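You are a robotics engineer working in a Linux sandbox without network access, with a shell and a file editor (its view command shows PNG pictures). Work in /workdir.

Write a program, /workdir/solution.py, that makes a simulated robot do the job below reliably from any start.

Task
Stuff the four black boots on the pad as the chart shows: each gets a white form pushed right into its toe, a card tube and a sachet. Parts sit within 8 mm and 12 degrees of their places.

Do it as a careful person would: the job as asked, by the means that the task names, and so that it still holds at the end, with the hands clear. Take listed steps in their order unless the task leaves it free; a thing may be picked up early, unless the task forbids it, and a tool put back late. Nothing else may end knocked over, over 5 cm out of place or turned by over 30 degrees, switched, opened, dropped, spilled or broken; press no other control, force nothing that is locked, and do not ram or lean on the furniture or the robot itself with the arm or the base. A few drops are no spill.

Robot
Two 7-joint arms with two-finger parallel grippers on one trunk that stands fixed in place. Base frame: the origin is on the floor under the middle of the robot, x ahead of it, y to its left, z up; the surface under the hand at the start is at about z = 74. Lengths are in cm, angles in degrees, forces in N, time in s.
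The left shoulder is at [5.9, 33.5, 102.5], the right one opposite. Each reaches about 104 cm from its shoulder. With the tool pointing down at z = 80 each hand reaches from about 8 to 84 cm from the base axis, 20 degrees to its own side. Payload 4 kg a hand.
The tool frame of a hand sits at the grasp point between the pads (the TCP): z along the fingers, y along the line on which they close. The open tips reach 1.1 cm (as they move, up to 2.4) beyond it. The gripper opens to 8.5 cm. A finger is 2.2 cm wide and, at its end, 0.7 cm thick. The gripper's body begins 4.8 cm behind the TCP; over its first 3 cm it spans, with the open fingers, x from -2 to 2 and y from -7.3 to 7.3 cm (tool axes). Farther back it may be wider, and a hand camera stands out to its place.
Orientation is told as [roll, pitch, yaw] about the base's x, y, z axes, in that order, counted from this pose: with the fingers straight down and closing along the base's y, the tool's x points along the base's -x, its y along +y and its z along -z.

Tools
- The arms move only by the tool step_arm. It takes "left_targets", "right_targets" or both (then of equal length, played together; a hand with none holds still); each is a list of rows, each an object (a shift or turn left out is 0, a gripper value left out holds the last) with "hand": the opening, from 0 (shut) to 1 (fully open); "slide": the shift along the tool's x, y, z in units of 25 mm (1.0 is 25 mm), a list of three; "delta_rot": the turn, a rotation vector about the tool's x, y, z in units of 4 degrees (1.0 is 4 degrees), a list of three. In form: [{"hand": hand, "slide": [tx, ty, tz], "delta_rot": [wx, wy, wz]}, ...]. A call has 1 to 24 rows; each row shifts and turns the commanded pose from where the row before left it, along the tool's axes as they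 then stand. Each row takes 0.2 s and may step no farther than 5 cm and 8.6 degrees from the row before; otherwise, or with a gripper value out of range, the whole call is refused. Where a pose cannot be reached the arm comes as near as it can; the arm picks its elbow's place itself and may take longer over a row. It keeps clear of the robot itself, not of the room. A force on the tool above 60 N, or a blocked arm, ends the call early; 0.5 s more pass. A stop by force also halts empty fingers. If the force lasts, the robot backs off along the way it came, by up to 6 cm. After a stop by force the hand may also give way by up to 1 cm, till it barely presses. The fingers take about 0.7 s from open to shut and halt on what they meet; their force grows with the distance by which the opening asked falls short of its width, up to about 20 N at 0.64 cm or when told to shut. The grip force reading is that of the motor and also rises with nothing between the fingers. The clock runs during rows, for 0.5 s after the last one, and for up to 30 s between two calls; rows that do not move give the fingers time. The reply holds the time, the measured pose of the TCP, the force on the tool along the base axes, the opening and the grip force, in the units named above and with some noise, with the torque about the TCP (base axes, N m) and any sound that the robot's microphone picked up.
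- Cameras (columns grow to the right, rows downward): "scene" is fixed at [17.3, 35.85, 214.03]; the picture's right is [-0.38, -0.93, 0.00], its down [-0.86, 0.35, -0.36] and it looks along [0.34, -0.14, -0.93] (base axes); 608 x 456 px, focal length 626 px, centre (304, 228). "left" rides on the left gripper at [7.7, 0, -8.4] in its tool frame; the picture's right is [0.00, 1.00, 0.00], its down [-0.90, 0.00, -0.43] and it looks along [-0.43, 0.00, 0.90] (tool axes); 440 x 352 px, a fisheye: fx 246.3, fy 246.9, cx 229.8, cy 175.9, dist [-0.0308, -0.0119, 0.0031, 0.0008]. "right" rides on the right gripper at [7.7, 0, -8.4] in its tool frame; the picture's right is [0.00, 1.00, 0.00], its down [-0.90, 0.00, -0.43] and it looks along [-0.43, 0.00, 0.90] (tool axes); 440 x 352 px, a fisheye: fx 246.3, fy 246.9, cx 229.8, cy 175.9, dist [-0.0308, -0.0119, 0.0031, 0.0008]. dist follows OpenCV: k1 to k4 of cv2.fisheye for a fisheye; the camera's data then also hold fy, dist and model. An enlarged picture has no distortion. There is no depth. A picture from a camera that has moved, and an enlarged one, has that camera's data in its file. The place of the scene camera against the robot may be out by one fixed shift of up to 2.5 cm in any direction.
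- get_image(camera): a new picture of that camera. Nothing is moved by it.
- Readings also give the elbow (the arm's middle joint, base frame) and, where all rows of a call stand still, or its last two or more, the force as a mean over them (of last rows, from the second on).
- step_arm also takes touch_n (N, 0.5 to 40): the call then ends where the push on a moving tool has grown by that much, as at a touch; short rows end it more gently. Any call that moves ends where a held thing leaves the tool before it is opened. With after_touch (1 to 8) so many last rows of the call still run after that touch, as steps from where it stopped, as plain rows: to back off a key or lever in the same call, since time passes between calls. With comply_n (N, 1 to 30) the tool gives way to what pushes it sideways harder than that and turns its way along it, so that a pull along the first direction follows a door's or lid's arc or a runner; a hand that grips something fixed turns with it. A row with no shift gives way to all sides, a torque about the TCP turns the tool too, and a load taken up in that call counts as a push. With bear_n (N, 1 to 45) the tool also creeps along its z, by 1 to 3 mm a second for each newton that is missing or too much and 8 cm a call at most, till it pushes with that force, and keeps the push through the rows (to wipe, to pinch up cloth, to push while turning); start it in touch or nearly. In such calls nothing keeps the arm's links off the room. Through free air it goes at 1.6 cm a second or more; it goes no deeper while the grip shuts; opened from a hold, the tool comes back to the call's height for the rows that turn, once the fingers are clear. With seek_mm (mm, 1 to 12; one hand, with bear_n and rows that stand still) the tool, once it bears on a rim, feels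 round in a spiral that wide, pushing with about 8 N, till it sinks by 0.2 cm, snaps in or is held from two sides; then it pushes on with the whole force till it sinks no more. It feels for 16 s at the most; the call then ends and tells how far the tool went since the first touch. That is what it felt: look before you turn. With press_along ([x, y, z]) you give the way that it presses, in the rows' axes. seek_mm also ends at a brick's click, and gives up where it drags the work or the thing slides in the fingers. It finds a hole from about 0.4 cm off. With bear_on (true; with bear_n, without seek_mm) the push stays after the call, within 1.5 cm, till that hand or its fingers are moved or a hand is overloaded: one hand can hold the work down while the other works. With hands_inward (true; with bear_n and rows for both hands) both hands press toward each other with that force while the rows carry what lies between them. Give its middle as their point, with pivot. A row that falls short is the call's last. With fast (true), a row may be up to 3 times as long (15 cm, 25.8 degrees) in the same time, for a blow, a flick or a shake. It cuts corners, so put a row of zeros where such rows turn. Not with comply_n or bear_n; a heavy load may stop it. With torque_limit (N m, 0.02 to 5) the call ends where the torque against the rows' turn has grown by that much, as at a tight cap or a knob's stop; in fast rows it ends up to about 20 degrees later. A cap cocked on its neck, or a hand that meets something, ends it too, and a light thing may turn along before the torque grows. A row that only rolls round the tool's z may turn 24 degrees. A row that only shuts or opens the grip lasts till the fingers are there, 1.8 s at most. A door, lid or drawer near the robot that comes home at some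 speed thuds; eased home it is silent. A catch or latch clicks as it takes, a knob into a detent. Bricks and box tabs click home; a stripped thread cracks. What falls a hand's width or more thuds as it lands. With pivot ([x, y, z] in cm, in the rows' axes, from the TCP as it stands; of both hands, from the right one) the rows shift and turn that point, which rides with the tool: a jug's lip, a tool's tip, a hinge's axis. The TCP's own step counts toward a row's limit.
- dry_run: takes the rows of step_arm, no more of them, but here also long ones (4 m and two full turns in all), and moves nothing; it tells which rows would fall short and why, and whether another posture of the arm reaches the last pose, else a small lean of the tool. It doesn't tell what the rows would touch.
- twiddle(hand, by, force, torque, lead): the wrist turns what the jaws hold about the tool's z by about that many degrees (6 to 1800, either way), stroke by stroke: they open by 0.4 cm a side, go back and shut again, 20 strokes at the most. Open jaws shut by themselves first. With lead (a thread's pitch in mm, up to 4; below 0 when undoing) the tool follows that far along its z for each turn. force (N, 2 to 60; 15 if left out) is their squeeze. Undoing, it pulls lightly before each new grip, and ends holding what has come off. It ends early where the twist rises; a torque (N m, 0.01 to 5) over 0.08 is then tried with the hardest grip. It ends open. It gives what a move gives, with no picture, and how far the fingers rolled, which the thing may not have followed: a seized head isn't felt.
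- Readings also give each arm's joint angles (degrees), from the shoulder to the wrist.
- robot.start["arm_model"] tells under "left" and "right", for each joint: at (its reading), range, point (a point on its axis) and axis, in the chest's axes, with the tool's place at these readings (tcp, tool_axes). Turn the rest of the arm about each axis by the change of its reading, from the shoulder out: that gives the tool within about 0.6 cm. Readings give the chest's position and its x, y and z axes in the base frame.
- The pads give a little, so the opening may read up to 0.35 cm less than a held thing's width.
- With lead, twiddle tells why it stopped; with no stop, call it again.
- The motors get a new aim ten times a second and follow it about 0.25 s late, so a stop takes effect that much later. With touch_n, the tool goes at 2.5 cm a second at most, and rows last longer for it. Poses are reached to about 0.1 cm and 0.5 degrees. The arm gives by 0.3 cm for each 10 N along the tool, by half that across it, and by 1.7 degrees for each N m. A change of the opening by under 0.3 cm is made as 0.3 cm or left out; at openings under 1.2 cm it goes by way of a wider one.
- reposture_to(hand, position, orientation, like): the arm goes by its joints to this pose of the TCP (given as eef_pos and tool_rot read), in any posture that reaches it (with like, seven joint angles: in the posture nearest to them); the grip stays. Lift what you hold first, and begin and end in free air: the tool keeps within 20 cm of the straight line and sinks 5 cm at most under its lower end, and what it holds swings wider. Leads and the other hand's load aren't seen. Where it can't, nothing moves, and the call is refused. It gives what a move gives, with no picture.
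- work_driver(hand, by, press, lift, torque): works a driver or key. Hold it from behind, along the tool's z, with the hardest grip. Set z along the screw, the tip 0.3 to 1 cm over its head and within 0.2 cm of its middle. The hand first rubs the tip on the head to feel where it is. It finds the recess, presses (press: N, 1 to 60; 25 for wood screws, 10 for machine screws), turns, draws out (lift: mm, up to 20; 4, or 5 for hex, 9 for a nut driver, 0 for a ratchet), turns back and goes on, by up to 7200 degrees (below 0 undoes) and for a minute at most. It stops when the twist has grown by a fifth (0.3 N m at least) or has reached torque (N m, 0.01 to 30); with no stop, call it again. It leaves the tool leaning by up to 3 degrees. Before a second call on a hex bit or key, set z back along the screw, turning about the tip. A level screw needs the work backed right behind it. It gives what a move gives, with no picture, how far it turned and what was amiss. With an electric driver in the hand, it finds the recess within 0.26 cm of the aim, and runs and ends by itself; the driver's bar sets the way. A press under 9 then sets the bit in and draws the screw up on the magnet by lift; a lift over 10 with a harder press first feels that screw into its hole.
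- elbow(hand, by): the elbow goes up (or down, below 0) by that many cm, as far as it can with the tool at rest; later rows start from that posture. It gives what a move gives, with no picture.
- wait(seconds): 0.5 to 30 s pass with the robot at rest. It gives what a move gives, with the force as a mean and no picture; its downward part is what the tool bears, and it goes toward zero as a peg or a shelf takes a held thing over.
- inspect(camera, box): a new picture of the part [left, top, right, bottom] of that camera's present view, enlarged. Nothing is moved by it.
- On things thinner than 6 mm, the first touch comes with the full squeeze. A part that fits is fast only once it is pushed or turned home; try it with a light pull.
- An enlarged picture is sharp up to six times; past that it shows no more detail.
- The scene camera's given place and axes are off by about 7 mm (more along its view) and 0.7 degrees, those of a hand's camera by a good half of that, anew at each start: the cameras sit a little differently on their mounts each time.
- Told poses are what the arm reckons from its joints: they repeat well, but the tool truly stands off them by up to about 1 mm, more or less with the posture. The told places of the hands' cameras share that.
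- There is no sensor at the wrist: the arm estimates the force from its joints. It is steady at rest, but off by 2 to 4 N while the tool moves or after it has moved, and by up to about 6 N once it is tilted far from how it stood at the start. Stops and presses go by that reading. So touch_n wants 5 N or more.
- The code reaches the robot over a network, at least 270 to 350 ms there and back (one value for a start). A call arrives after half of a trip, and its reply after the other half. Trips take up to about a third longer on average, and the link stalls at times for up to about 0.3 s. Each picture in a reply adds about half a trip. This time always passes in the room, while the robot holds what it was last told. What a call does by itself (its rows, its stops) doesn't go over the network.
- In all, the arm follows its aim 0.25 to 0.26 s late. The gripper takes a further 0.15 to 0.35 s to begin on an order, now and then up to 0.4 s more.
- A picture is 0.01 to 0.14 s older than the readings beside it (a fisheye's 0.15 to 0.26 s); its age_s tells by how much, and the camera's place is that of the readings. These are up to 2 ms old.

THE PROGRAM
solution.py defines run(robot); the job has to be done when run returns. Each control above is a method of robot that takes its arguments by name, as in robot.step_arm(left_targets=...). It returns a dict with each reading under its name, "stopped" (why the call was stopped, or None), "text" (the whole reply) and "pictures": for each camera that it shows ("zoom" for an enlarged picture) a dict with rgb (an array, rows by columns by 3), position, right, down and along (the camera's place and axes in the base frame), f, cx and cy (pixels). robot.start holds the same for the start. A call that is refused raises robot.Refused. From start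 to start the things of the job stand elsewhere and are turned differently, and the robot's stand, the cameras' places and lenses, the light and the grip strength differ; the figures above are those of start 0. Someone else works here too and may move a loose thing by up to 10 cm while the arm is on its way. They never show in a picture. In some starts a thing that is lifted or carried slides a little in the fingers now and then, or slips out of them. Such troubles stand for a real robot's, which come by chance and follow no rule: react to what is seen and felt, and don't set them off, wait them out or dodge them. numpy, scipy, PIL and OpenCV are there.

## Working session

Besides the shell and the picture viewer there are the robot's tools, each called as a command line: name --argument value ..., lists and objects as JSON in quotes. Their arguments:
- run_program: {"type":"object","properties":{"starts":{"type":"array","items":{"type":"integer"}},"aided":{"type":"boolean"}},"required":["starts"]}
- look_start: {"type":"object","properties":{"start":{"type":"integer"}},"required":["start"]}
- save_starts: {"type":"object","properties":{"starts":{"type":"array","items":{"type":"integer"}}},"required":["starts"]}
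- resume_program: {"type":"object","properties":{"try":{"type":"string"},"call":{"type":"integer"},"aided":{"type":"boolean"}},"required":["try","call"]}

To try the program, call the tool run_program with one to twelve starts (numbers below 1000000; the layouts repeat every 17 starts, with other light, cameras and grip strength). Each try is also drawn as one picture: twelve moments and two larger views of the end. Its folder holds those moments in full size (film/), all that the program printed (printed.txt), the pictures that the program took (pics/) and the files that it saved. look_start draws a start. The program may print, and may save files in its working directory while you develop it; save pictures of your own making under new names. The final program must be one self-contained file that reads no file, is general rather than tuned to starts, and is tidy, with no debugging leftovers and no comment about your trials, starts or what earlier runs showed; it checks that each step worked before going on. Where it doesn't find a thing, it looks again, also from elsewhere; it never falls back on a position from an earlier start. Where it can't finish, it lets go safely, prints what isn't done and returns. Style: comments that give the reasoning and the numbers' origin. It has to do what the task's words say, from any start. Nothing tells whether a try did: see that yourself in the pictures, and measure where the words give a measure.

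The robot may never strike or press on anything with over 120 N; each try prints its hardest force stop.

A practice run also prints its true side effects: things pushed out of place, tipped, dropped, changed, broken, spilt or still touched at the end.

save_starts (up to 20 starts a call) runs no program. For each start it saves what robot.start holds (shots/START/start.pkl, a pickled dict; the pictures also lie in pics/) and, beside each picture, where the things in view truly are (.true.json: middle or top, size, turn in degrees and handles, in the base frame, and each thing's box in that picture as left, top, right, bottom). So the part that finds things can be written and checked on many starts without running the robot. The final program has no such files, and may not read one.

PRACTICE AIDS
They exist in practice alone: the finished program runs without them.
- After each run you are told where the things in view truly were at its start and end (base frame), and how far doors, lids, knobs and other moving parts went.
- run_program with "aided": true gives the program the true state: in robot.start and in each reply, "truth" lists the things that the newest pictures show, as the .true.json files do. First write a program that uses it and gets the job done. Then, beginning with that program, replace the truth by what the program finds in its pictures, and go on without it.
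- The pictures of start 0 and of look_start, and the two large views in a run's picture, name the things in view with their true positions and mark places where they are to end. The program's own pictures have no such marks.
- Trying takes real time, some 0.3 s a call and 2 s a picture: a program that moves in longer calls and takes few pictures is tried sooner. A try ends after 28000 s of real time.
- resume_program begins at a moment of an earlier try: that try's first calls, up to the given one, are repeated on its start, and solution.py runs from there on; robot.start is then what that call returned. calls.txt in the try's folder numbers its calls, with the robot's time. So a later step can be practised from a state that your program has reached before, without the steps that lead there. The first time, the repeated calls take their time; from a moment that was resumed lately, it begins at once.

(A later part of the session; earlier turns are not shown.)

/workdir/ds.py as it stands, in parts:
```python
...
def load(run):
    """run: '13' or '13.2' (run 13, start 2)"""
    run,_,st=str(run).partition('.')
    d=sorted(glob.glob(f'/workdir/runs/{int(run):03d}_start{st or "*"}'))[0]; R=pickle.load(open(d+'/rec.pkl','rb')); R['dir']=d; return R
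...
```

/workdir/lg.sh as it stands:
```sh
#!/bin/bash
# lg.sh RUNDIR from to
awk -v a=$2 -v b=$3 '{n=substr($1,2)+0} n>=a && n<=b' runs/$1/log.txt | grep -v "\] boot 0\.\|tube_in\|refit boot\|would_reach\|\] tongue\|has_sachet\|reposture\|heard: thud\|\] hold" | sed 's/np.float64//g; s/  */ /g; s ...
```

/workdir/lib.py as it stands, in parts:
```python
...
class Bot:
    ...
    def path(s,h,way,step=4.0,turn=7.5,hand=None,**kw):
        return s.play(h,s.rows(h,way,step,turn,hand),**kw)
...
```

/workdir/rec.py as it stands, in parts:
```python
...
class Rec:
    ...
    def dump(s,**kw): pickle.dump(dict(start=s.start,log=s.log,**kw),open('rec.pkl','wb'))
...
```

```bash
cd /workdir && ./lg.sh 031_start2 395 580 250; grep -h "\] hold" runs/031*/log.txt | cut -c1-90
```

```text
[399] refit rack 0.14 [40.81 -13.63 76. ] 91.4 
[399] PRINT Trouble: the rack is not where it was.
[419] rummage [38.5 -17.36 77.05] rack[44.8 -19.7 76. ]0.75[0. 0. 1.]
[435] rummage [38.5 -17.36 77.05] sachet[42.3 -23.3 77. ]0.72[-0.05 -0.01 1. ] sachet[47.4 -23.3 77.1]0.70[-0.03 0.01 1. ] sachet[47.4 -16.2 76.5]0.68[-0.16 0.01 0.99]
[443] refit rack 0.73 [44.88 -19.77 76. ] 91.0 
[446] took sachet right gap 0.77 tilt 2
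[452] PRINT Trouble: the right arm finds no way to [42. -1. 102.].
[473] rummage [42.46 -23.39 77.01] sachet[47.3 -16.1 77.3]0.74[-0.07 0.02 1. ] sachet[42.5 -23.3 77.2]0.71[-0.06 0.05 1. ] sachet[47.5 -23.2 76.9]0.70[0. 0. 1.]
[481] refit rack 0.73 [44.98 -19.68 76. ] 91.6 
[484] took sachet right gap 0.77 tilt 4
[490] PRINT Trouble: the right arm finds no way to [42. -1. 102.].
[515] rummage [47.34 -15.99 77.29] sachet[47.6 -23.2 76.9]0.67[-0.36 -0.08 0.93] sachet[47.3 -16. 77.4]0.67[-0.19 -0.08 0.98] sachet[42.5 -23.3 77.1]0.67[-0.13 -0.03 0.99]
[523] refit rack 0.65 [44.91 -19.87 76. ] 91.8 
[526] took sachet right gap 0.77 tilt 22
[531] sachet_step.bring_sachet stopped: stopped in row 10 (right hand): the force on the tool changed by as much as was asked; the
[531] PRINT Trouble: the arm was stopped.
[535] recover stopped: stopped in row 10 (right hand): the force on the tool changed by as much as was asked; the
[552] rummage [47.49 -23.37 76.95] sachet[47.3 -23.9 77.6]0.70[-0.49 0.14 0.86] sachet[42.5 -23.3 77.2]0.70[-0.11 -0.02 0.99] sachet[47.3 -16. 77.7]0.69[-0.05 -0. 1. ]
[560] refit rack 0.68 [45. -19.79 76. ] 91.6 
[563] took sachet right gap 0.77 tilt 17
[574] sachet_lean 13 1.05
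[574] RESULT sachet_step True t 1267.5
[575] JUDGE boot 0.4 -2 | form - | tube [0. 0.2 -0.1] t2 | sachet -
[575] JUDGE boot 0.3 -1 | form - | tube - | sachet -
[575] JUDGE boot 0.2 -1 | form - | tube - | sachet -
[575] JUDGE boot 0.4 -4 | form [0. 0.1 0. ] t3 | tube [-0.1 -0. -0.1] t1 | sachet [0.3 0. -0.1] t2
[101] hold 0.56 0.56/0.56 [-3.24 -0.87  9.86] gap 0.68 err [ 0.09 -0.36] yaw -4.0 tilt 55 
[133] hold 0.46 0.46/0.46 [-4.24 -0.81  9.33] gap 0.68 err [ 0.28 -1.09] yaw 4.0 tilt 55 b
[190] hold 0.67 0.67/0.67 [-2.5   0.    7.71] gap 5.48 err [0.21 0.08] yaw 151.0 tilt 2 bo
[301] hold 0.80 0.80/0.80 [-1.27  0.    8.04] gap 5.48 err [0.14 0.04] yaw -16.0 tilt 2 bo
[105] hold 0.55 0.55/0.55 [-3.17 -0.87  9.91] gap 0.67 err [ 0.11 -0.12] yaw -5.0 tilt 55 
[161] hold 0.52 0.52/0.52 [-3.68 -0.81  9.61] gap 0.67 err [ 0.11 -0.13] yaw -2.0 tilt 55 
[249] hold 0.76 0.76/0.76 [-2.5   0.    7.71] gap 5.47 err [-0.08  0.15] yaw -149.0 tilt 2
[297] hold 0.88 0.88/0.88 [-1.27  0.    8.04] gap 5.45 err [ 0.08 -0.01] yaw -136.0 tilt 2
[117] hold 0.42 0.42/0.42 [-2.91 -0.87  9.92] gap 0.68 err [ 0.11 -0.15] yaw -7.0 tilt 55 
[149] hold 0.43 0.43/0.43 [-2.76 -0.87  9.93] gap 0.64 err [0.18 0.02] yaw -4.0 tilt 55 bo
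[208] hold 0.65 0.65/0.65 [-3.65  0.    7.17] gap 5.36 err [-0.03 -0.01] yaw -106.0 tilt 2
[280] hold 0.71 0.71/0.71 [0.   0.   8.15] gap 5.36 err [-0.07 -0.02] yaw 6.0 tilt 2 boot 
```

```bash
cd /workdir && awk '{n=substr($1,2)+0} (n>=446 && n<=453) || (n>=484 && n<=491)' runs/031_start2/log.txt | cut -c1-330; python - <<'E'
import ds
R=ds.load('31.2')
for e in R['log']:
    if e['n'] in (443,446,450,454,526,528,529,563,565,566): r=e['read']; print(e['n'],e['name'],e['tag'],r['right_eef_pos'],r['right_tool_rot'],r['right_elbow'],r['right_joint angles'])
E
grep -h "dry:" runs/0{19,20}*/log.txt | grep -o "^\[[0-9]*\] [a-z_.]* \|(.*)" | paste - - | sed 's/^\[[0-9]*\] //' | cut -c1-110 | sed 's/row [0-9]*//g; s/[0-9.]* cm//; s/[0-9.]* deg.*//' | sort | uniq -c | sort -rn | head -20
```

```text
[446] took sachet right gap 0.77 tilt 2
[447] bring_sachet.would_reach dry: right hand would fall short: row 17, 18 (row 17: joint 1 at its end (1 is at the shoulder); short by 0.3 cm and 1.0 degrees; another posture of the arm reaches 
[448] bring_sachet.would_reach dry: right hand would fall short: row 9, 10, 11, 12, 13, 14, 15, 16, 17, 18, 19, 20, 21, 22, 23, 24 (row 9: joint 1, 7 at its end (1 is at the shoulder); short by 0.
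[450] reposture_to REFUSED it found no way there; nothing moved
[451] bring_sachet.would_reach dry: right hand would fall short: row 12, 13 (row 12: joint 1 at its end (1 is at the shoulder); short by 0.6 cm and 2.0 degrees; another posture of the arm reaches 
[452] bring_sachet.would_reach dry: right hand would fall short: row 7, 8, 9, 10, 11, 12, 13, 14, 15, 16, 17, 18, 19, 20, 21, 22, 23, 24 (row 7: joint 1, 7 at its end (1 is at the shoulder); short
[452] PRINT Trouble: the right arm finds no way to [ 42.  -1. 102.].
[484] took sachet right gap 0.77 tilt 4
[485] bring_sachet.would_reach dry: right hand would fall short: row 17, 18 (row 17: joint 1 at its end (1 is at the shoulder); short by 1.1 cm and 5.0 degrees; another posture of the arm reaches 
[486] bring_sachet.would_reach dry: right hand would fall short: row 8, 9, 10, 11, 12, 13, 14, 15, 16, 17, 18, 19, 20, 21, 22, 23, 24 (row 8: joint 1, 7 at its end (1 is at the shoulder); short by
[488] reposture_to REFUSED it found no way there; nothing moved
[489] bring_sachet.would_reach dry: right hand would fall short: row 12, 13 (row 12: joint 1 at its end (1 is at the shoulder); short by 1.8 cm and 7.0 degrees; another posture of the arm reaches 
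[490] bring_sachet.would_reach dry: right hand would fall short: row 6, 7, 8, 9, 10, 11, 12, 13, 14, 15, 16, 17, 18, 19, 20, 21, 22, 23, 24 (row 6: joint 1, 7 at its end (1 is at the shoulder); sh
[490] PRINT Trouble: the right arm finds no way to [ 42.  -1. 102.].
443 get_image bring_sachet.approach [42.31, -23.47, 86.04] [0.8, -2.8, 91.2] [25.4, -38.61, 139.41] [159.2, -29.2, 139.3, 116.5, 23.3, 42.9, -122.5]
446 step_arm bring_sachet.take [42.43, -23.52, 86.12] [0.6, -2.3, 91.2] [26.21, -40.4, 138.71] [155.5, -31.2, 132.7, 116.5, 29.0, 44.8, -128.5]
454 step_arm recover [42.63, -23.41, 93.04] [0.3, -2.4, 91.2] [21.5, -40.29, 141.0] [149.5, -24.6, 125.7, 110.7, 21.2, 55.7, -122.1]
526 step_arm bring_sachet.take [47.24, -22.25, 85.88] [4.9, -21.3, -92.1] [29.6, -27.01, 136.81] [15.6, 35.6, -20.4, 102.6, 38.1, 59.0, 31.0]
528 step_arm sachet_step.bring_sachet [42.38, -0.85, 101.99] [0.0, 0.0, 172.3] [21.39, -23.11, 140.3] [34.5, 26.0, -10.9, 78.1, 4.9, 76.4, -53.1]
529 get_image sachet_step.bring_sachet [42.38, -0.85, 101.99] [0.0, 0.0, 172.3] [21.39, -23.11, 140.3] [34.5, 26.0, -10.9, 78.1, 4.9, 76.4, -53.1]
563 step_arm bring_sachet.take [46.92, -25.04, 86.3] [-8.3, -14.6, 92.4] [24.1, -22.98, 139.11] [31.0, 28.8, 42.6, 118.7, -52.1, 46.1, -42.2]
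565 step_arm sachet_step.bring_sachet [42.03, -0.73, 101.94] [-0.3, 15.0, 172.0] [10.89, -18.51, 141.71] [73.8, 20.7, 34.1, 91.0, -0.1, 61.7, -50.4]
566 get_image sachet_step.bring_sachet [42.03, -0.73, 101.94] [-0.3, 15.0, 172.0] [10.89, -18.51, 141.71] [73.8, 20.7, 34.1, 91.0, -0.1, 61.7, -50.4]
     10 bring_tube.would_reach 	(: joint 6, 7 at its end (1 is at the shoulder)
     10 bring_tube.would_reach 	(: joint 6 at its end (1 is at the shoulder)
      8 survey.would_reach 	(: joint 6, 7 at its end (1 is at the shoulder)
      8 park.would_reach 	(: joint 6, 7 at its end (1 is at the shoulder)
      2 push_form.would_reach 	(: joint 1 at its end (1 is at the shoulder)
```

```bash
cd /workdir && for d in runs/0{19,20,25,26,27,28,29,30,31}*; do [ -f $d/log.txt ] && echo "$(basename $d) ok $(grep -c '\] reposture \[' $d/log.txt) refused $(grep -c 'reposture_to REFUSED' $d/log.txt) noway $(grep -c 'finds no way' $d/log.txt)"; done | awk '$3+$5+$7>0'; grep -h "reposture \[" runs/0{19,20,30,31}*/log.txt | sed 's/\.[0-9]//g' | cut -c1-120 | head -40;  grep -h "reposture_to REFUSED" runs/0*/log.txt | cut -d' ' -f3- | cut -c1-100| sort | uniq -c
```

```text
019_start25 ok 5 refused 0 noway 5
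020_start23 ok 1 refused 0 noway 0
029_start1 ok 1 refused 2 noway 0
029_start11 ok 1 refused 0 noway 0
029_start13 ok 2 refused 0 noway 0
029_start14 ok 0 refused 5 noway 0
029_start16 ok 0 refused 1 noway 0
030_start12 ok 5 refused 2 noway 0
030_start4 ok 3 refused 6 noway 0
030_start7 ok 5 refused 9 noway 0
030_start9 ok 3 refused 3 noway 0
031_start13 ok 2 refused 1 noway 0
031_start2 ok 1 refused 2 noway 2
031_start5 ok 1 refused 0 noway 0
[244] reposture [9, 44, -16, 20, 18, 95, -14] [74, 42, 48, 30, -13, 111, -72]
[273] reposture [18, 44, 32, 22, -22, 96, -5] [73, 41, 43, 29, -10, 110, -73]
[302] reposture [19, 43, 31, 24, -21, 95, -5] [72, 41, 39, 29, -7, 111, -74]
[331] reposture [18, 43, 26, 23, -17, 95, -6] [71, 41, 37, 28, -6, 111, -75]
[360] reposture [17, 43, 23, 22, -14, 95, -6] [73, 42, 45, 28, -11, 111, -73]
[183] reposture [158, -20, 94, 83, 30, 71, -22] [61, 29, 50, 53, -28, 117, -114]
[580] reposture [110, -39, 124, 70, -22, 110, 109] [37, 22, -32, 64, 16, 71, -10]
[597] reposture [-99, -27, -175, 83, -125, -57, 175] [36, 28, -36, 56, 21, 74, -11]
[640] reposture [144, -10, 133, 81, 9, 66, -4] [63, 54, 65, 42, 13, 105, -84]
[672] reposture [113, -62, 81, 67, 5, 101, 76] [37, 22, -32, 65, 16, 70, -10]
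[682] reposture [76, -32, 70, 82, 38, 98, -37] [56, 23, -20, 76, 53, 52, 33]
[549] reposture [113, 17, 46, 96, 26, 117, -134] [11, -48, -58, 113, 15, 70, -71]
[556] reposture [11, -47, -58, 113, 15, 69, -71] [88, -43, 77, 105, -17, 82, 88]
[573] reposture [144, -22, 70, 85, 21, 101, 29] [46, 29, -1, 44, 0, 105, -45]
[529] reposture [175, -40, 101, 56, 46, 117, 27] [-34, -42, -62, 113, 13, 52, -63]
[544] reposture [165, -33, 133, 51, 30, 78, -12] [14, 39, -23, 28, 27, 114, 83]
[634] reposture [170, -46, 70, 75, -113, -95, 138] [38, 35, -37, 45, 27, 79, -11]
[814] reposture [175, -48, 91, 74, -126, -103, -99] [33, 32, -31, 48, 21, 77, -10]
[964] reposture [51, 39, 73, 43, 148, -117, -99] [-45, -40, -69, 109, 13, 47, -62]
[699] reposture [123, -54, 99, 63, -6, 97, 84] [32, 23, -28, 62, 14, 71, -8]
[843] reposture [116, -58, 80, 79, 2, 87, 72] [51, 42, -22, 28, 18, 85, -4]
[874] reposture [-169, -54, -175, 25, -65, 117, 94] [83, 56, 19, 20, 45, 106, -83]
[424] reposture [51, 41, 60, 32, 139, -117, -119] [-25, -36, -64, 114, 12, 37, -55]
[432] reposture [-52, 3, -134, 114, 66, 72, -106] [-43, 42, -59, 69, -24, 87, 92]
[503] reposture [119, -27, 60, 95, 38, 77, -36] [18, 30, -43, 51, 29, 110, 55]
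[398] reposture [61, 40, 83, 49, 145, -117, -99] [-32, -39, -69, 110, 18, 57, -72]
     31 REFUSED it found no way there; nothing moved
```

```bash
cd /workdir && cat > t50.py <<'E'
import pickle,glob,re,numpy as np
cases=[]
for d in sorted(glob.glob('runs/0{29,30,31}*'.replace('{29,30,31}','29'))+glob.glob('runs/03[01]*')):
    ns=[int(m) for m in re.findall(r'\[(\d+)\] reposture_to REFUSED',open(d+'/log.txt').read())]
    if not ns: continue
    R=pickle.load(open(d+'/rec.pkl','rb')); E={e['n']:e for e in R['log']}
    for n in ns:
        a,b=E[n-1]['read'],E[n-2]['read']
        k=n-2
        while E.get(k) is None or E[k]['read']['t']==a['t'] and k>n-8: k-=1
        side=max(('left','right'),key=lambda s:(a[s+'_eef_pos'][2]>116, -abs(abs(a[s+'_eef_pos'][1])-58)<-1 or abs(a[s+'_eef_pos'][0]-36)>1))
        cases.append((side,a[side+'_eef_pos'],a[side+'_tool_rot'],a[side+'_joint angles']))
        print(d[5:],n,side,np.round(a[side+'_eef_pos']),np.round(a[side+'_tool_rot']),np.round(a[side+'_joint angles']))
pickle.dump(cases,open('cases.pkl','wb'))
E
python t50.py
```

```text
029_start1 87 right [ 42.  -7. 117.] [   0.  -10. -100.] [-116.  -32. -120.   51.  -20.  113.   65.]
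029_start1 118 right [ 28. -14. 117.] [  0.  60. 105.] [ 101.   28.   46.   83.   28.  114. -122.]
029_start14 86 right [ 40.  -3. 117.] [   0.  -10. -100.] [-116.  -33. -128.   48.  -18.  114.   58.]
029_start14 113 right [ 36.  -3. 117.] [   0.  -10. -100.] [-106.  -29. -123.   56.  -17.  112.   54.]
029_start14 140 right [ 40.   1. 117.] [   0.    0. -100.] [ 35.  26. -18.  52.   8. 104.  30.]
029_start14 170 left [ 36.   1. 117.] [  -0.    0. -100.] [-96. -36. -92.  61. -39. 112. -94.]
029_start14 176 left [ 36.   0. 117.] [  -0.    0. -100.] [-96. -36. -92.  60. -39. 113. -94.]
029_start16 129 right [ 47.  -9. 117.] [   0.  -10. -100.] [  55.   32.   47.   47.  165. -113. -117.]
030_start12 470 right [ 36. -12. 117.] [  -0.  -10. -100.] [ 73.  15.  46.  71.  -3. 105.  52.]
030_start12 698 left [ 51. -12. 117.] [ 0. 60. 55.] [ 18.  55. -15.  26. -49. 104.  86.]
030_start4 337 left [ 33.  11. 117.] [   0.    0. -100.] [ -18.   17.  -78.   77. -163.  -99.   43.]
030_start4 610 right [ 36.  -2. 117.] [  -0.  -10. -100.] [ 44.  23. -10.  56.   9. 110.  29.]
030_start4 848 left [ 25.   7. 117.] [  -0.  -10. -100.] [ -29.   25. -111.   86. -160.  -92.   21.]
030_start4 854 left [ 25.   7. 117.] [  -0.  -10. -100.] [ -29.   25. -110.   86. -160.  -93.   21.]
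030_start4 909 left [ 23.   9. 117.] [  -0.  -10. -100.] [ -26.   33. -122.   90. -153.  -97.    8.]
030_start4 915 left [ 23.   9. 117.] [  -0.  -10. -100.] [ -26.   33. -122.   90. -153.  -97.    8.]
030_start7 569 right [ 35.   5. 117.] [  0. -10. -75.] [  83.   38.   71.   46.  151. -117. -106.]
030_start7 575 right [ 35.   5. 117.] [  0. -10. -75.] [  83.   38.   71.   46.  151. -117. -106.]
030_start7 644 left [ 45. -11. 117.] [  -0.  -10. -100.] [  42.   41.   -9.   25.   -2.  108. -129.]
030_start7 684 right [ 35.   5. 117.] [  0. -10. -75.] [  76.   33.   47.   45.  165. -113. -115.]
030_start7 690 right [ 35.   5. 117.] [  0. -10. -75.] [  76.   33.   47.   45.  165. -114. -115.]
030_start7 764 right [ 48. -10. 117.] [   0.  -10. -100.] [  59.   39.   73.   46.  149. -118. -106.]
030_start7 891 left [ 34. -14. 117.] [  0.  60. 105.] [ 52.   1.   8. 111. -68.  28.  82.]
030_start7 897 left [ 34. -14. 117.] [  0.  60. 105.] [ 52.   1.   8. 111. -69.  28.  82.]
030_start7 903 left [ 34. -14. 117.] [  0.  60. 105.] [ 52.   1.   8. 111. -69.  28.  82.]
030_start9 798 left [ 33. -11. 117.] [-0. 60. 80.] [ -23.   49. -103.  101.   24.   36.   28.]
030_start9 804 left [ 33. -11. 117.] [-0. 60. 80.] [ -23.   49. -103.  100.   24.   36.   28.]
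030_start9 868 left [ 54.  -2. 117.] [ 0. 60. 56.] [-169.  -54. -175.   26.  -65.  118.   94.]
031_start13 359 right [ 52. -17. 117.] [   0.  -10. -100.] [  50.   41.   77.   44.  146. -118.  -96.]
031_start2 450 right [ 42. -24. 117.] [ 1. -2. 91.] [ 143.  -13.  118.   76.   10.   98. -112.]
031_start2 488 right [ 47. -16. 117.] [-1. -4. 93.] [ 162.  -24.  120.   64.   18.   99. -123.]
```

```bash
cd /workdir && cat > solution.py <<'E'
import sys,pickle; sys.path.insert(0,'/workdir')
import numpy as np
def run(robot):
    C=pickle.load(open('/workdir/cases.pkl','rb')); seen=[]
    def rp(side,p,o,like=None):
        try: return robot.reposture_to(hand=side,position=list(p),orientation=list(o),**({'like':list(like)} if like is not None else {}))
        except robot.Refused as e: return None
    J=lambda r,s:np.round(r[s+'_joint angles']).astype(int).tolist()
    out=open('log.txt','w')
    for s,k in (('left',1),('right',-1)): rp(s,(36,55*k,117),(0,0,180),[0,30,0,80,0,70,0])
    for side,p,o,j in C:
        if any(s==side and np.abs(np.subtract(j,q)).max()<20 for s,q in seen): continue
        seen.append((side,j)); k=1 if side=='left' else -1
        N=(42,33.5*k,117)
        r=rp(side,p,o,j)
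        if r is None:
            print(side,np.round(j),'cannot set up',file=out,flush=True); continue
        line=f"{side} {J(r,side)} {'same' if np.abs(np.subtract(j,J(r,side))).max()<25 else 'other'}"
        for name,(q,oo,like) in dict(neutral=(N,(0,0,180),[0,20,0,60,0,100,0]),high=((45,33.5*k,127),(0,30,180),[0,20,0,50,0,80,0]),any=(N,(0,0,180),None)).items():
            r=rp(side,q,oo,like); line+=f" | {name} {r and J(r,side)}"
            if r: break
        print(line,file=out,flush=True)
        rp(side,(36,55*k,117),(0,0,180),[0,30,0,80,0,70,0])
E
```

```text
(no output)
```

run_program --starts '[2]' --aided true

```text
start 2: the program ran to its end; ended at 370 s after 53 calls; force stops 0; side effects: none; picture: runs/032_start2/film.png
truly, at the start (base frame, cm): marked boot pad middle [52.2, 16.2, 74.2], turned -94.0 degrees; left black boot middle [53.5, 34.3, 84.2], turned -4.0 degrees; right black boot middle [52.6, 23.2, 84.2], turned -4.0 degrees; left black boot middle [51.5, 9.2, 84.2], turned -4.0 degrees; right black boot middle [50.7, -2.0, 84.2], turned -4.0 degrees; white shoe form middle [40.5, 48.5, 78.9], turned -7.0 degrees; card tube middle [56.0, -20.3, 82.0], turned -129.0 degrees; silica gel sachet middle [42.3, -16.2, 77.1], turned -89.0 degrees; white shoe form middle [42.0, 58.7, 78.9], turned -5.0 degrees; card tube middle [53.7, -36.7, 82.0], turned -65.0 degrees; silica gel sachet middle [42.4, -23.3, 77.1], turned -89.0 degrees; white shoe form middle [62.5, 48.4, 78.9], turned -6.0 degrees; card tube middle [66.3, -17.5, 82.0], turned -128.0 degrees; silica gel sachet middle [47.3, -16.1, 77.1], turned -89.0 degrees; white shoe form middle [65.4, 62.1, 78.9], turned 16.0 degrees; card tube middle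 [62.8, -29.7, 82.0], turned 161.0 degrees
truly, at the end (base frame, cm): marked boot pad middle [52.2, 16.2, 74.2], turned -94.0 degrees; left black boot middle [53.5, 34.3, 84.2], turned -4.0 degrees; right black boot middle [52.6, 23.2, 84.2], turned -4.0 degrees; left black boot middle [51.5, 9.2, 84.2], turned -4.0 degrees; right black boot middle [50.7, -2.0, 84.2], turned -4.0 degrees; white shoe form middle [40.5, 48.5, 78.9], turned -7.0 degrees; card tube middle [56.0, -20.3, 82.0], turned -129.0 degrees; silica gel sachet middle [42.3, -16.2, 77.1], turned -89.0 degrees; white shoe form middle [42.0, 58.7, 78.9], turned -5.0 degrees; card tube middle [53.7, -36.7, 82.0], turned -65.0 degrees; silica gel sachet middle [42.4, -23.3, 77.1], turned -89.0 degrees; white shoe form middle [62.5, 48.4, 78.9], turned -6.0 degrees; card tube middle [66.3, -17.5, 82.0], turned -128.0 degrees; silica gel sachet middle [47.3, -16.1, 77.1], turned -89.0 degrees; white shoe form middle [65.4, 62.1, 78.9], turned 16.0 degrees; card tube middle [62.8, -29.7, 82.0], turned 161.0 degrees
```

```bash
cd /workdir && cat runs/032*/log.txt | cut -c1-200
```

```text
right [-116, -33, -118, 51, -21, 113, 66] same | neutral [-12, 7, -13, 76, 1, 97, 0]
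right [100, 27, 45, 83, 29, 115, -123] same | neutral [-10, 7, -11, 76, 1, 97, 0]
right [34, 26, -20, 52, 9, 104, 30] same | neutral [-10, 7, -11, 77, 1, 97, 0]
left [-96, -36, -92, 61, -39, 112, -94] same | neutral [-14, 7, -15, 76, 2, 97, -1]
right [56, 32, 50, 47, 164, -113, -116] same | neutral [-13, 7, -14, 76, 2, 97, -1]
right [70, 14, 42, 71, -2, 104, 50] same | neutral [-10, 7, -11, 76, 1, 97, 0]
left [17, 55, -18, 26, -46, 103, 86] same | neutral [-8, 7, -8, 76, 1, 97, 0]
left [-18, 17, -78, 77, -163, -99, 44] same | neutral [-14, 7, -15, 77, 2, 96, -1]
left [-28, 26, -111, 86, -159, -93, 20] same | neutral [-11, 7, -12, 77, 2, 96, -1]
right [84, 38, 71, 47, 151, -116, -106] same | neutral [-11, 7, -11, 76, 1, 97, 0]
left [43, 41, -5, 25, -6, 108, -128] same | neutral [-8, 7, -9, 76, 1, 97, 0]
right [77, 34, 49, 45, 164, -114, -114] same | neutral [-7, 7, -7, 77, 1, 96, 0]
right [59, 39, 73, 46, 149, -117, -106] same | neutral [-12, 7, -13, 76, 2, 97, -1]
left [39, 2, -6, 111, -67, 28, 81] same | neutral [-6, 7, -6, 76, 1, 97, 0]
left [-23, 49, -102, 100, 22, 36, 29] same | neutral [-12, 7, -13, 77, 1, 96, 0]
left [-169, -54, -172, 26, -67, 118, 95] same | neutral [-12, 7, -13, 76, 2, 97, -1]
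right [140, -14, 113, 76, 11, 98, -114] same | neutral [-10, 7, -10, 77, 1, 96, -1]
```

```bash
cd /workdir && awk '{n=substr($1,2)+0} (n>=60 && n<=175)' runs/031_start2/log.txt | grep -v "dry:" | sed 's/np.float64//g; s/  */ /g; s/\[ /[/g' | cut -c1-200
```

```text
[60] boot 0.80 [46.66 35.02 91. ] -4.8 err [-0.01 0.14] yaw -4.0 tilt 0
[66] stock boot[47. 35.]0.80 boot[46. 24.]0.86 boot[45. 10.]0.87 boot[44. -1.]0.89 tube[63. -30.]0.82 tube[66. -18.]0.82 tube[56. -20.]0.81 tube[54. -37.]0.78 rack[45. -20.]0.69 form[65. 62.]0.60 form
[71] took boot left gap 0.65 tilt 1
[75] PUTBACK
[75] SLID (4, -6) -15
[81] boot 0.90 [47.53 -5.71 91. ] -13.9 err [0.08 0.04] yaw -15.0 tilt 0
[86] took boot left gap 0.65 tilt 1
[90] PUTBACK
[93] boot 0.86 [43.41 -1. 91. ] -7.7 err [-0. 0.08] yaw -8.0 tilt 0
[93] tongue None 11
[97] refit form 0.58 [40.38 48.44 77. ] -7.3 err [-0.12 -0.06] yaw -7.0 tilt 3
[99] refit form 0.60 [40.42 48.45 77. ] -7.2 err [-0.08 -0.05] yaw -7.0 tilt 3
[102] took form left gap 0.67 tilt 60
[105] hold 0.55 0.55/0.55 [-3.17 -0.87 9.91] gap 0.67 err [0.11 -0.12] yaw -5.0 tilt 55 boot ((0.6045937576482712), array([-0.21, -0.09]))
[113] boot 0.89 [43.41 -1. 91. ] -7.6 err [-0. 0.1] yaw -8.0 tilt 0
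[113] tongue -9.15 118
[122] boot 0.87 [43.4 -0.99 91. ] -7.7 err [-0.01 0.1 ] yaw -8.0 tilt 0
[122] tongue -4.19 74
[122] RESULT form_step True t 269.2
[122] MISPLACED
[125] boot 0.85 [46.71 34.9 91. ] -4.7 err [0.04 0.14] yaw -4.0 tilt 0
[125] tongue None 6
[129] refit form 0.17 [46.56 53.91 77. ] 15.0 err [4.56 -4.79] yaw -5.0 tilt 3
[129] PRINT Trouble: the form is not where it was.
[146] rummage [46.56 53.91 77. ] form[62.3 48.5 77. ]0.53[0. 0. 1.] form[41.7 58.7 77. ]0.44[0. 0. 1.]
[149] boot 0.83 [46.71 34.85 91. ] -4.8 err [0.03 0.08] yaw -4.0 tilt 0
[149] tongue None 8
[153] refit form 0.60 [41.89 58.6 77. ] -5.0 err [-0.11 -0.1 ] yaw -5.0 tilt 3
[155] refit form 0.59 [42.04 58.6 77. ] -4.9 err [0.04 -0.1 ] yaw -5.0 tilt 3
[158] took form left gap 0.67 tilt 65
[161] hold 0.52 0.52/0.52 [-3.68 -0.81 9.61] gap 0.67 err [0.11 -0.13] yaw -2.0 tilt 55 boot ((0.5650850009947822), array([-0.21, 0.08]))
[169] boot 0.81 [46.77 35.14 91. ] -5.7 err [-0.01 0.16] yaw -5.0 tilt 0
[169] tongue -8.76 107
```

```bash
cd /workdir && awk '{n=substr($1,2)+0} (n>=116 && n<=152)' runs/031_start13/log.txt | grep -v "dry:" | sed 's/np.float64//g; s/  */ /g; s/\[ /[/g' | cut -c1-200; grep -h "boot 0\|SLID\|PUTBACK" runs/031_start5/log.txt | grep -A3 SLID | cut -c1-120;  grep -h "boot 0\|SLID\|PUTBACK" runs/031_start13/log.txt | grep -A3 SLID | cut -c1-120
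```

```text
[118] boot 0.87 [53.78 3.3 91. ] -8.7 err [0.06 -0.04] yaw -9.0 tilt 0
[118] tongue -4.28 75
[118] RESULT form_step True t 258.9
[118] MISPLACED
[121] boot 0.76 [57.72 39.22 91. ] -5.9 err [0.13 0.12] yaw -5.0 tilt 0
[121] tongue None 6
[125] refit form 0.66 [69.04 68.44 77. ] 33.5 err [0.14 0.04] yaw 33.0 tilt 3
[127] refit form 0.51 [69.08 68.36 77. ] 37.2 err [0.18 -0.04] yaw 33.0 tilt 3
[130] took form left gap 0.68 tilt 68
[133] hold 0.46 0.46/0.46 [-4.24 -0.81 9.33] gap 0.68 err [0.28 -1.09] yaw 4.0 tilt 55 boot ((0.4515949805877379), array([-0.27, 0.25]))
[141] boot 0.69 [57.83 39.49 91. ] -7.0 err [0.12 0.05] yaw -7.0 tilt 0
[141] tongue -9.08 122
[144] form_step.push_form stopped: stopped in row 15 (left hand): the force on the tool changed by as much as was asked; the 
[150] boot 0.71 [57.87 39.51 91. ] -7.1 err [0.17 0.07] yaw -7.0 tilt 0
[150] tongue -4.3 78
[150] RESULT form_step True t 328.3
[86] SLID (4, -6) -15
[92] boot 0.89 [53.16 -9.32 91.  ] -20.3 err [ 0.09 -0.  ] yaw -20.0 tilt 0
[101] PUTBACK
[104] boot 0.83 [49.31 -5.59 91.  ] -6.9 err [ 0.01 -0.01] yaw -7.0 tilt 0
--
[299] SLID (5, 3) 10
[305] boot 0.87 [55.87 32.23 91.  ] 6.2 err [0.08 0.27] yaw 6.0 tilt 0
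[314] PUTBACK
[317] boot 0.78 [50.61 30.79 91.  ] -7.8 err [0.1  0.06] yaw -7.0 tilt 0
[71] SLID (4, -6) -15
[77] boot 0.87 [57.51 -1.   91.  ] -22.5 err [ 0.14 -0.12] yaw -23.0 tilt 0
[86] PUTBACK
[89] boot 0.87 [53.81  3.27 91.  ] -8.7 err [ 0.08 -0.07] yaw -9.0 tilt 0
--
[322] SLID (5, 3) 10
[328] boot 0.89 [62.64 40.5  91.  ] 3.7 err [0.18 0.05] yaw 4.0 tilt 0
[337] PUTBACK
[340] boot 0.82 [57.29 39.4  91.  ] -8.1 err [ 0.07 -0.07] yaw -8.0 tilt 0
```

```bash
cd /workdir && cat > t51.py <<'E'
import glob,re,numpy as np
A=[];H=[]
for d in sorted(glob.glob('runs/019*')+glob.glob('runs/02[0-9]*')+glob.glob('runs/03[01]*')):
    try: L=open(d+'/log.txt').read()
    except: continue
    M=[(int(m[1]),float(m[2]),float(m[3]),float(m[4]),float(m[5]),float(m[6]),int(m[7])) for m in re.finditer(r'\[(\d+)\] refit form (\S+) \[.*?\] (\S+) err \[\s*(\S+)\s+(\S+?)\s*\] yaw (\S+) tilt (\d+)',L)]
    for a,b in zip(M,M[1:]):
        if b[0]-a[0]==2 and a[6]==3 and np.hypot(a[3],a[4])<2: A.append([a[1],a[3],a[4],a[2]-a[5],b[1],b[3],b[4],b[2]-b[5]])
    H+=[(float(m[1]),float(m[2])) for m in re.finditer(r'hold .*gap 0\.\d+ err \[\s*(\S+)\s+(\S+?)\s*\]',L)]
A=np.array(A); np.set_printoptions(suppress=True,precision=2,linewidth=170)
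print(len(A)); print('mean',A.mean(0)); print('sd',A.std(0)); print('min',A.min(0)); print('max',A.max(0)); H=np.array(H); print(np.sort(abs(H[:,1]))[-8:],H.std(0))
print(A[np.argsort(-abs(A[:,7]))[:6]]); print(A[np.argsort(-abs(A[:,3]))[:4]])
E
python t51.py
```

```text
62
mean [ 0.6  -0.   -0.01  0.14  0.56  0.02  0.01  0.28]
sd [0.05 0.12 0.07 0.44 0.04 0.12 0.09 0.65]
min [ 0.46 -0.22 -0.22 -2.    0.42 -0.35 -0.16 -0.8 ]
max [0.71 0.29 0.17 1.2  0.63 0.24 0.26 4.2 ]
[0.17 0.2  0.2  0.24 0.26 0.36 0.39 1.09] [0.06 0.16]
[[ 0.66  0.14  0.04  0.5   0.51  0.18 -0.04  4.2 ]
 [ 0.64 -0.08 -0.04  0.2   0.59 -0.35 -0.07  1.3 ]
 [ 0.64 -0.03 -0.04  0.1   0.59 -0.3  -0.08  1.2 ]
 [ 0.57  0.19  0.08  1.2   0.54  0.04  0.26  1.1 ]
 [ 0.55  0.17 -0.07 -0.1   0.6  -0.09 -0.04  1.  ]
 [ 0.64 -0.02  0.15  0.5   0.55  0.1   0.12  0.9 ]]
[[ 0.46 -0.07 -0.11 -2.    0.58  0.13 -0.13 -0.8 ]
 [ 0.57  0.19  0.08  1.2   0.54  0.04  0.26  1.1 ]
 [ 0.66  0.02  0.17  0.9   0.61  0.02  0.08  0.7 ]
 [ 0.66 -0.08 -0.06  0.7   0.62 -0.09 -0.1   0.3 ]]
```

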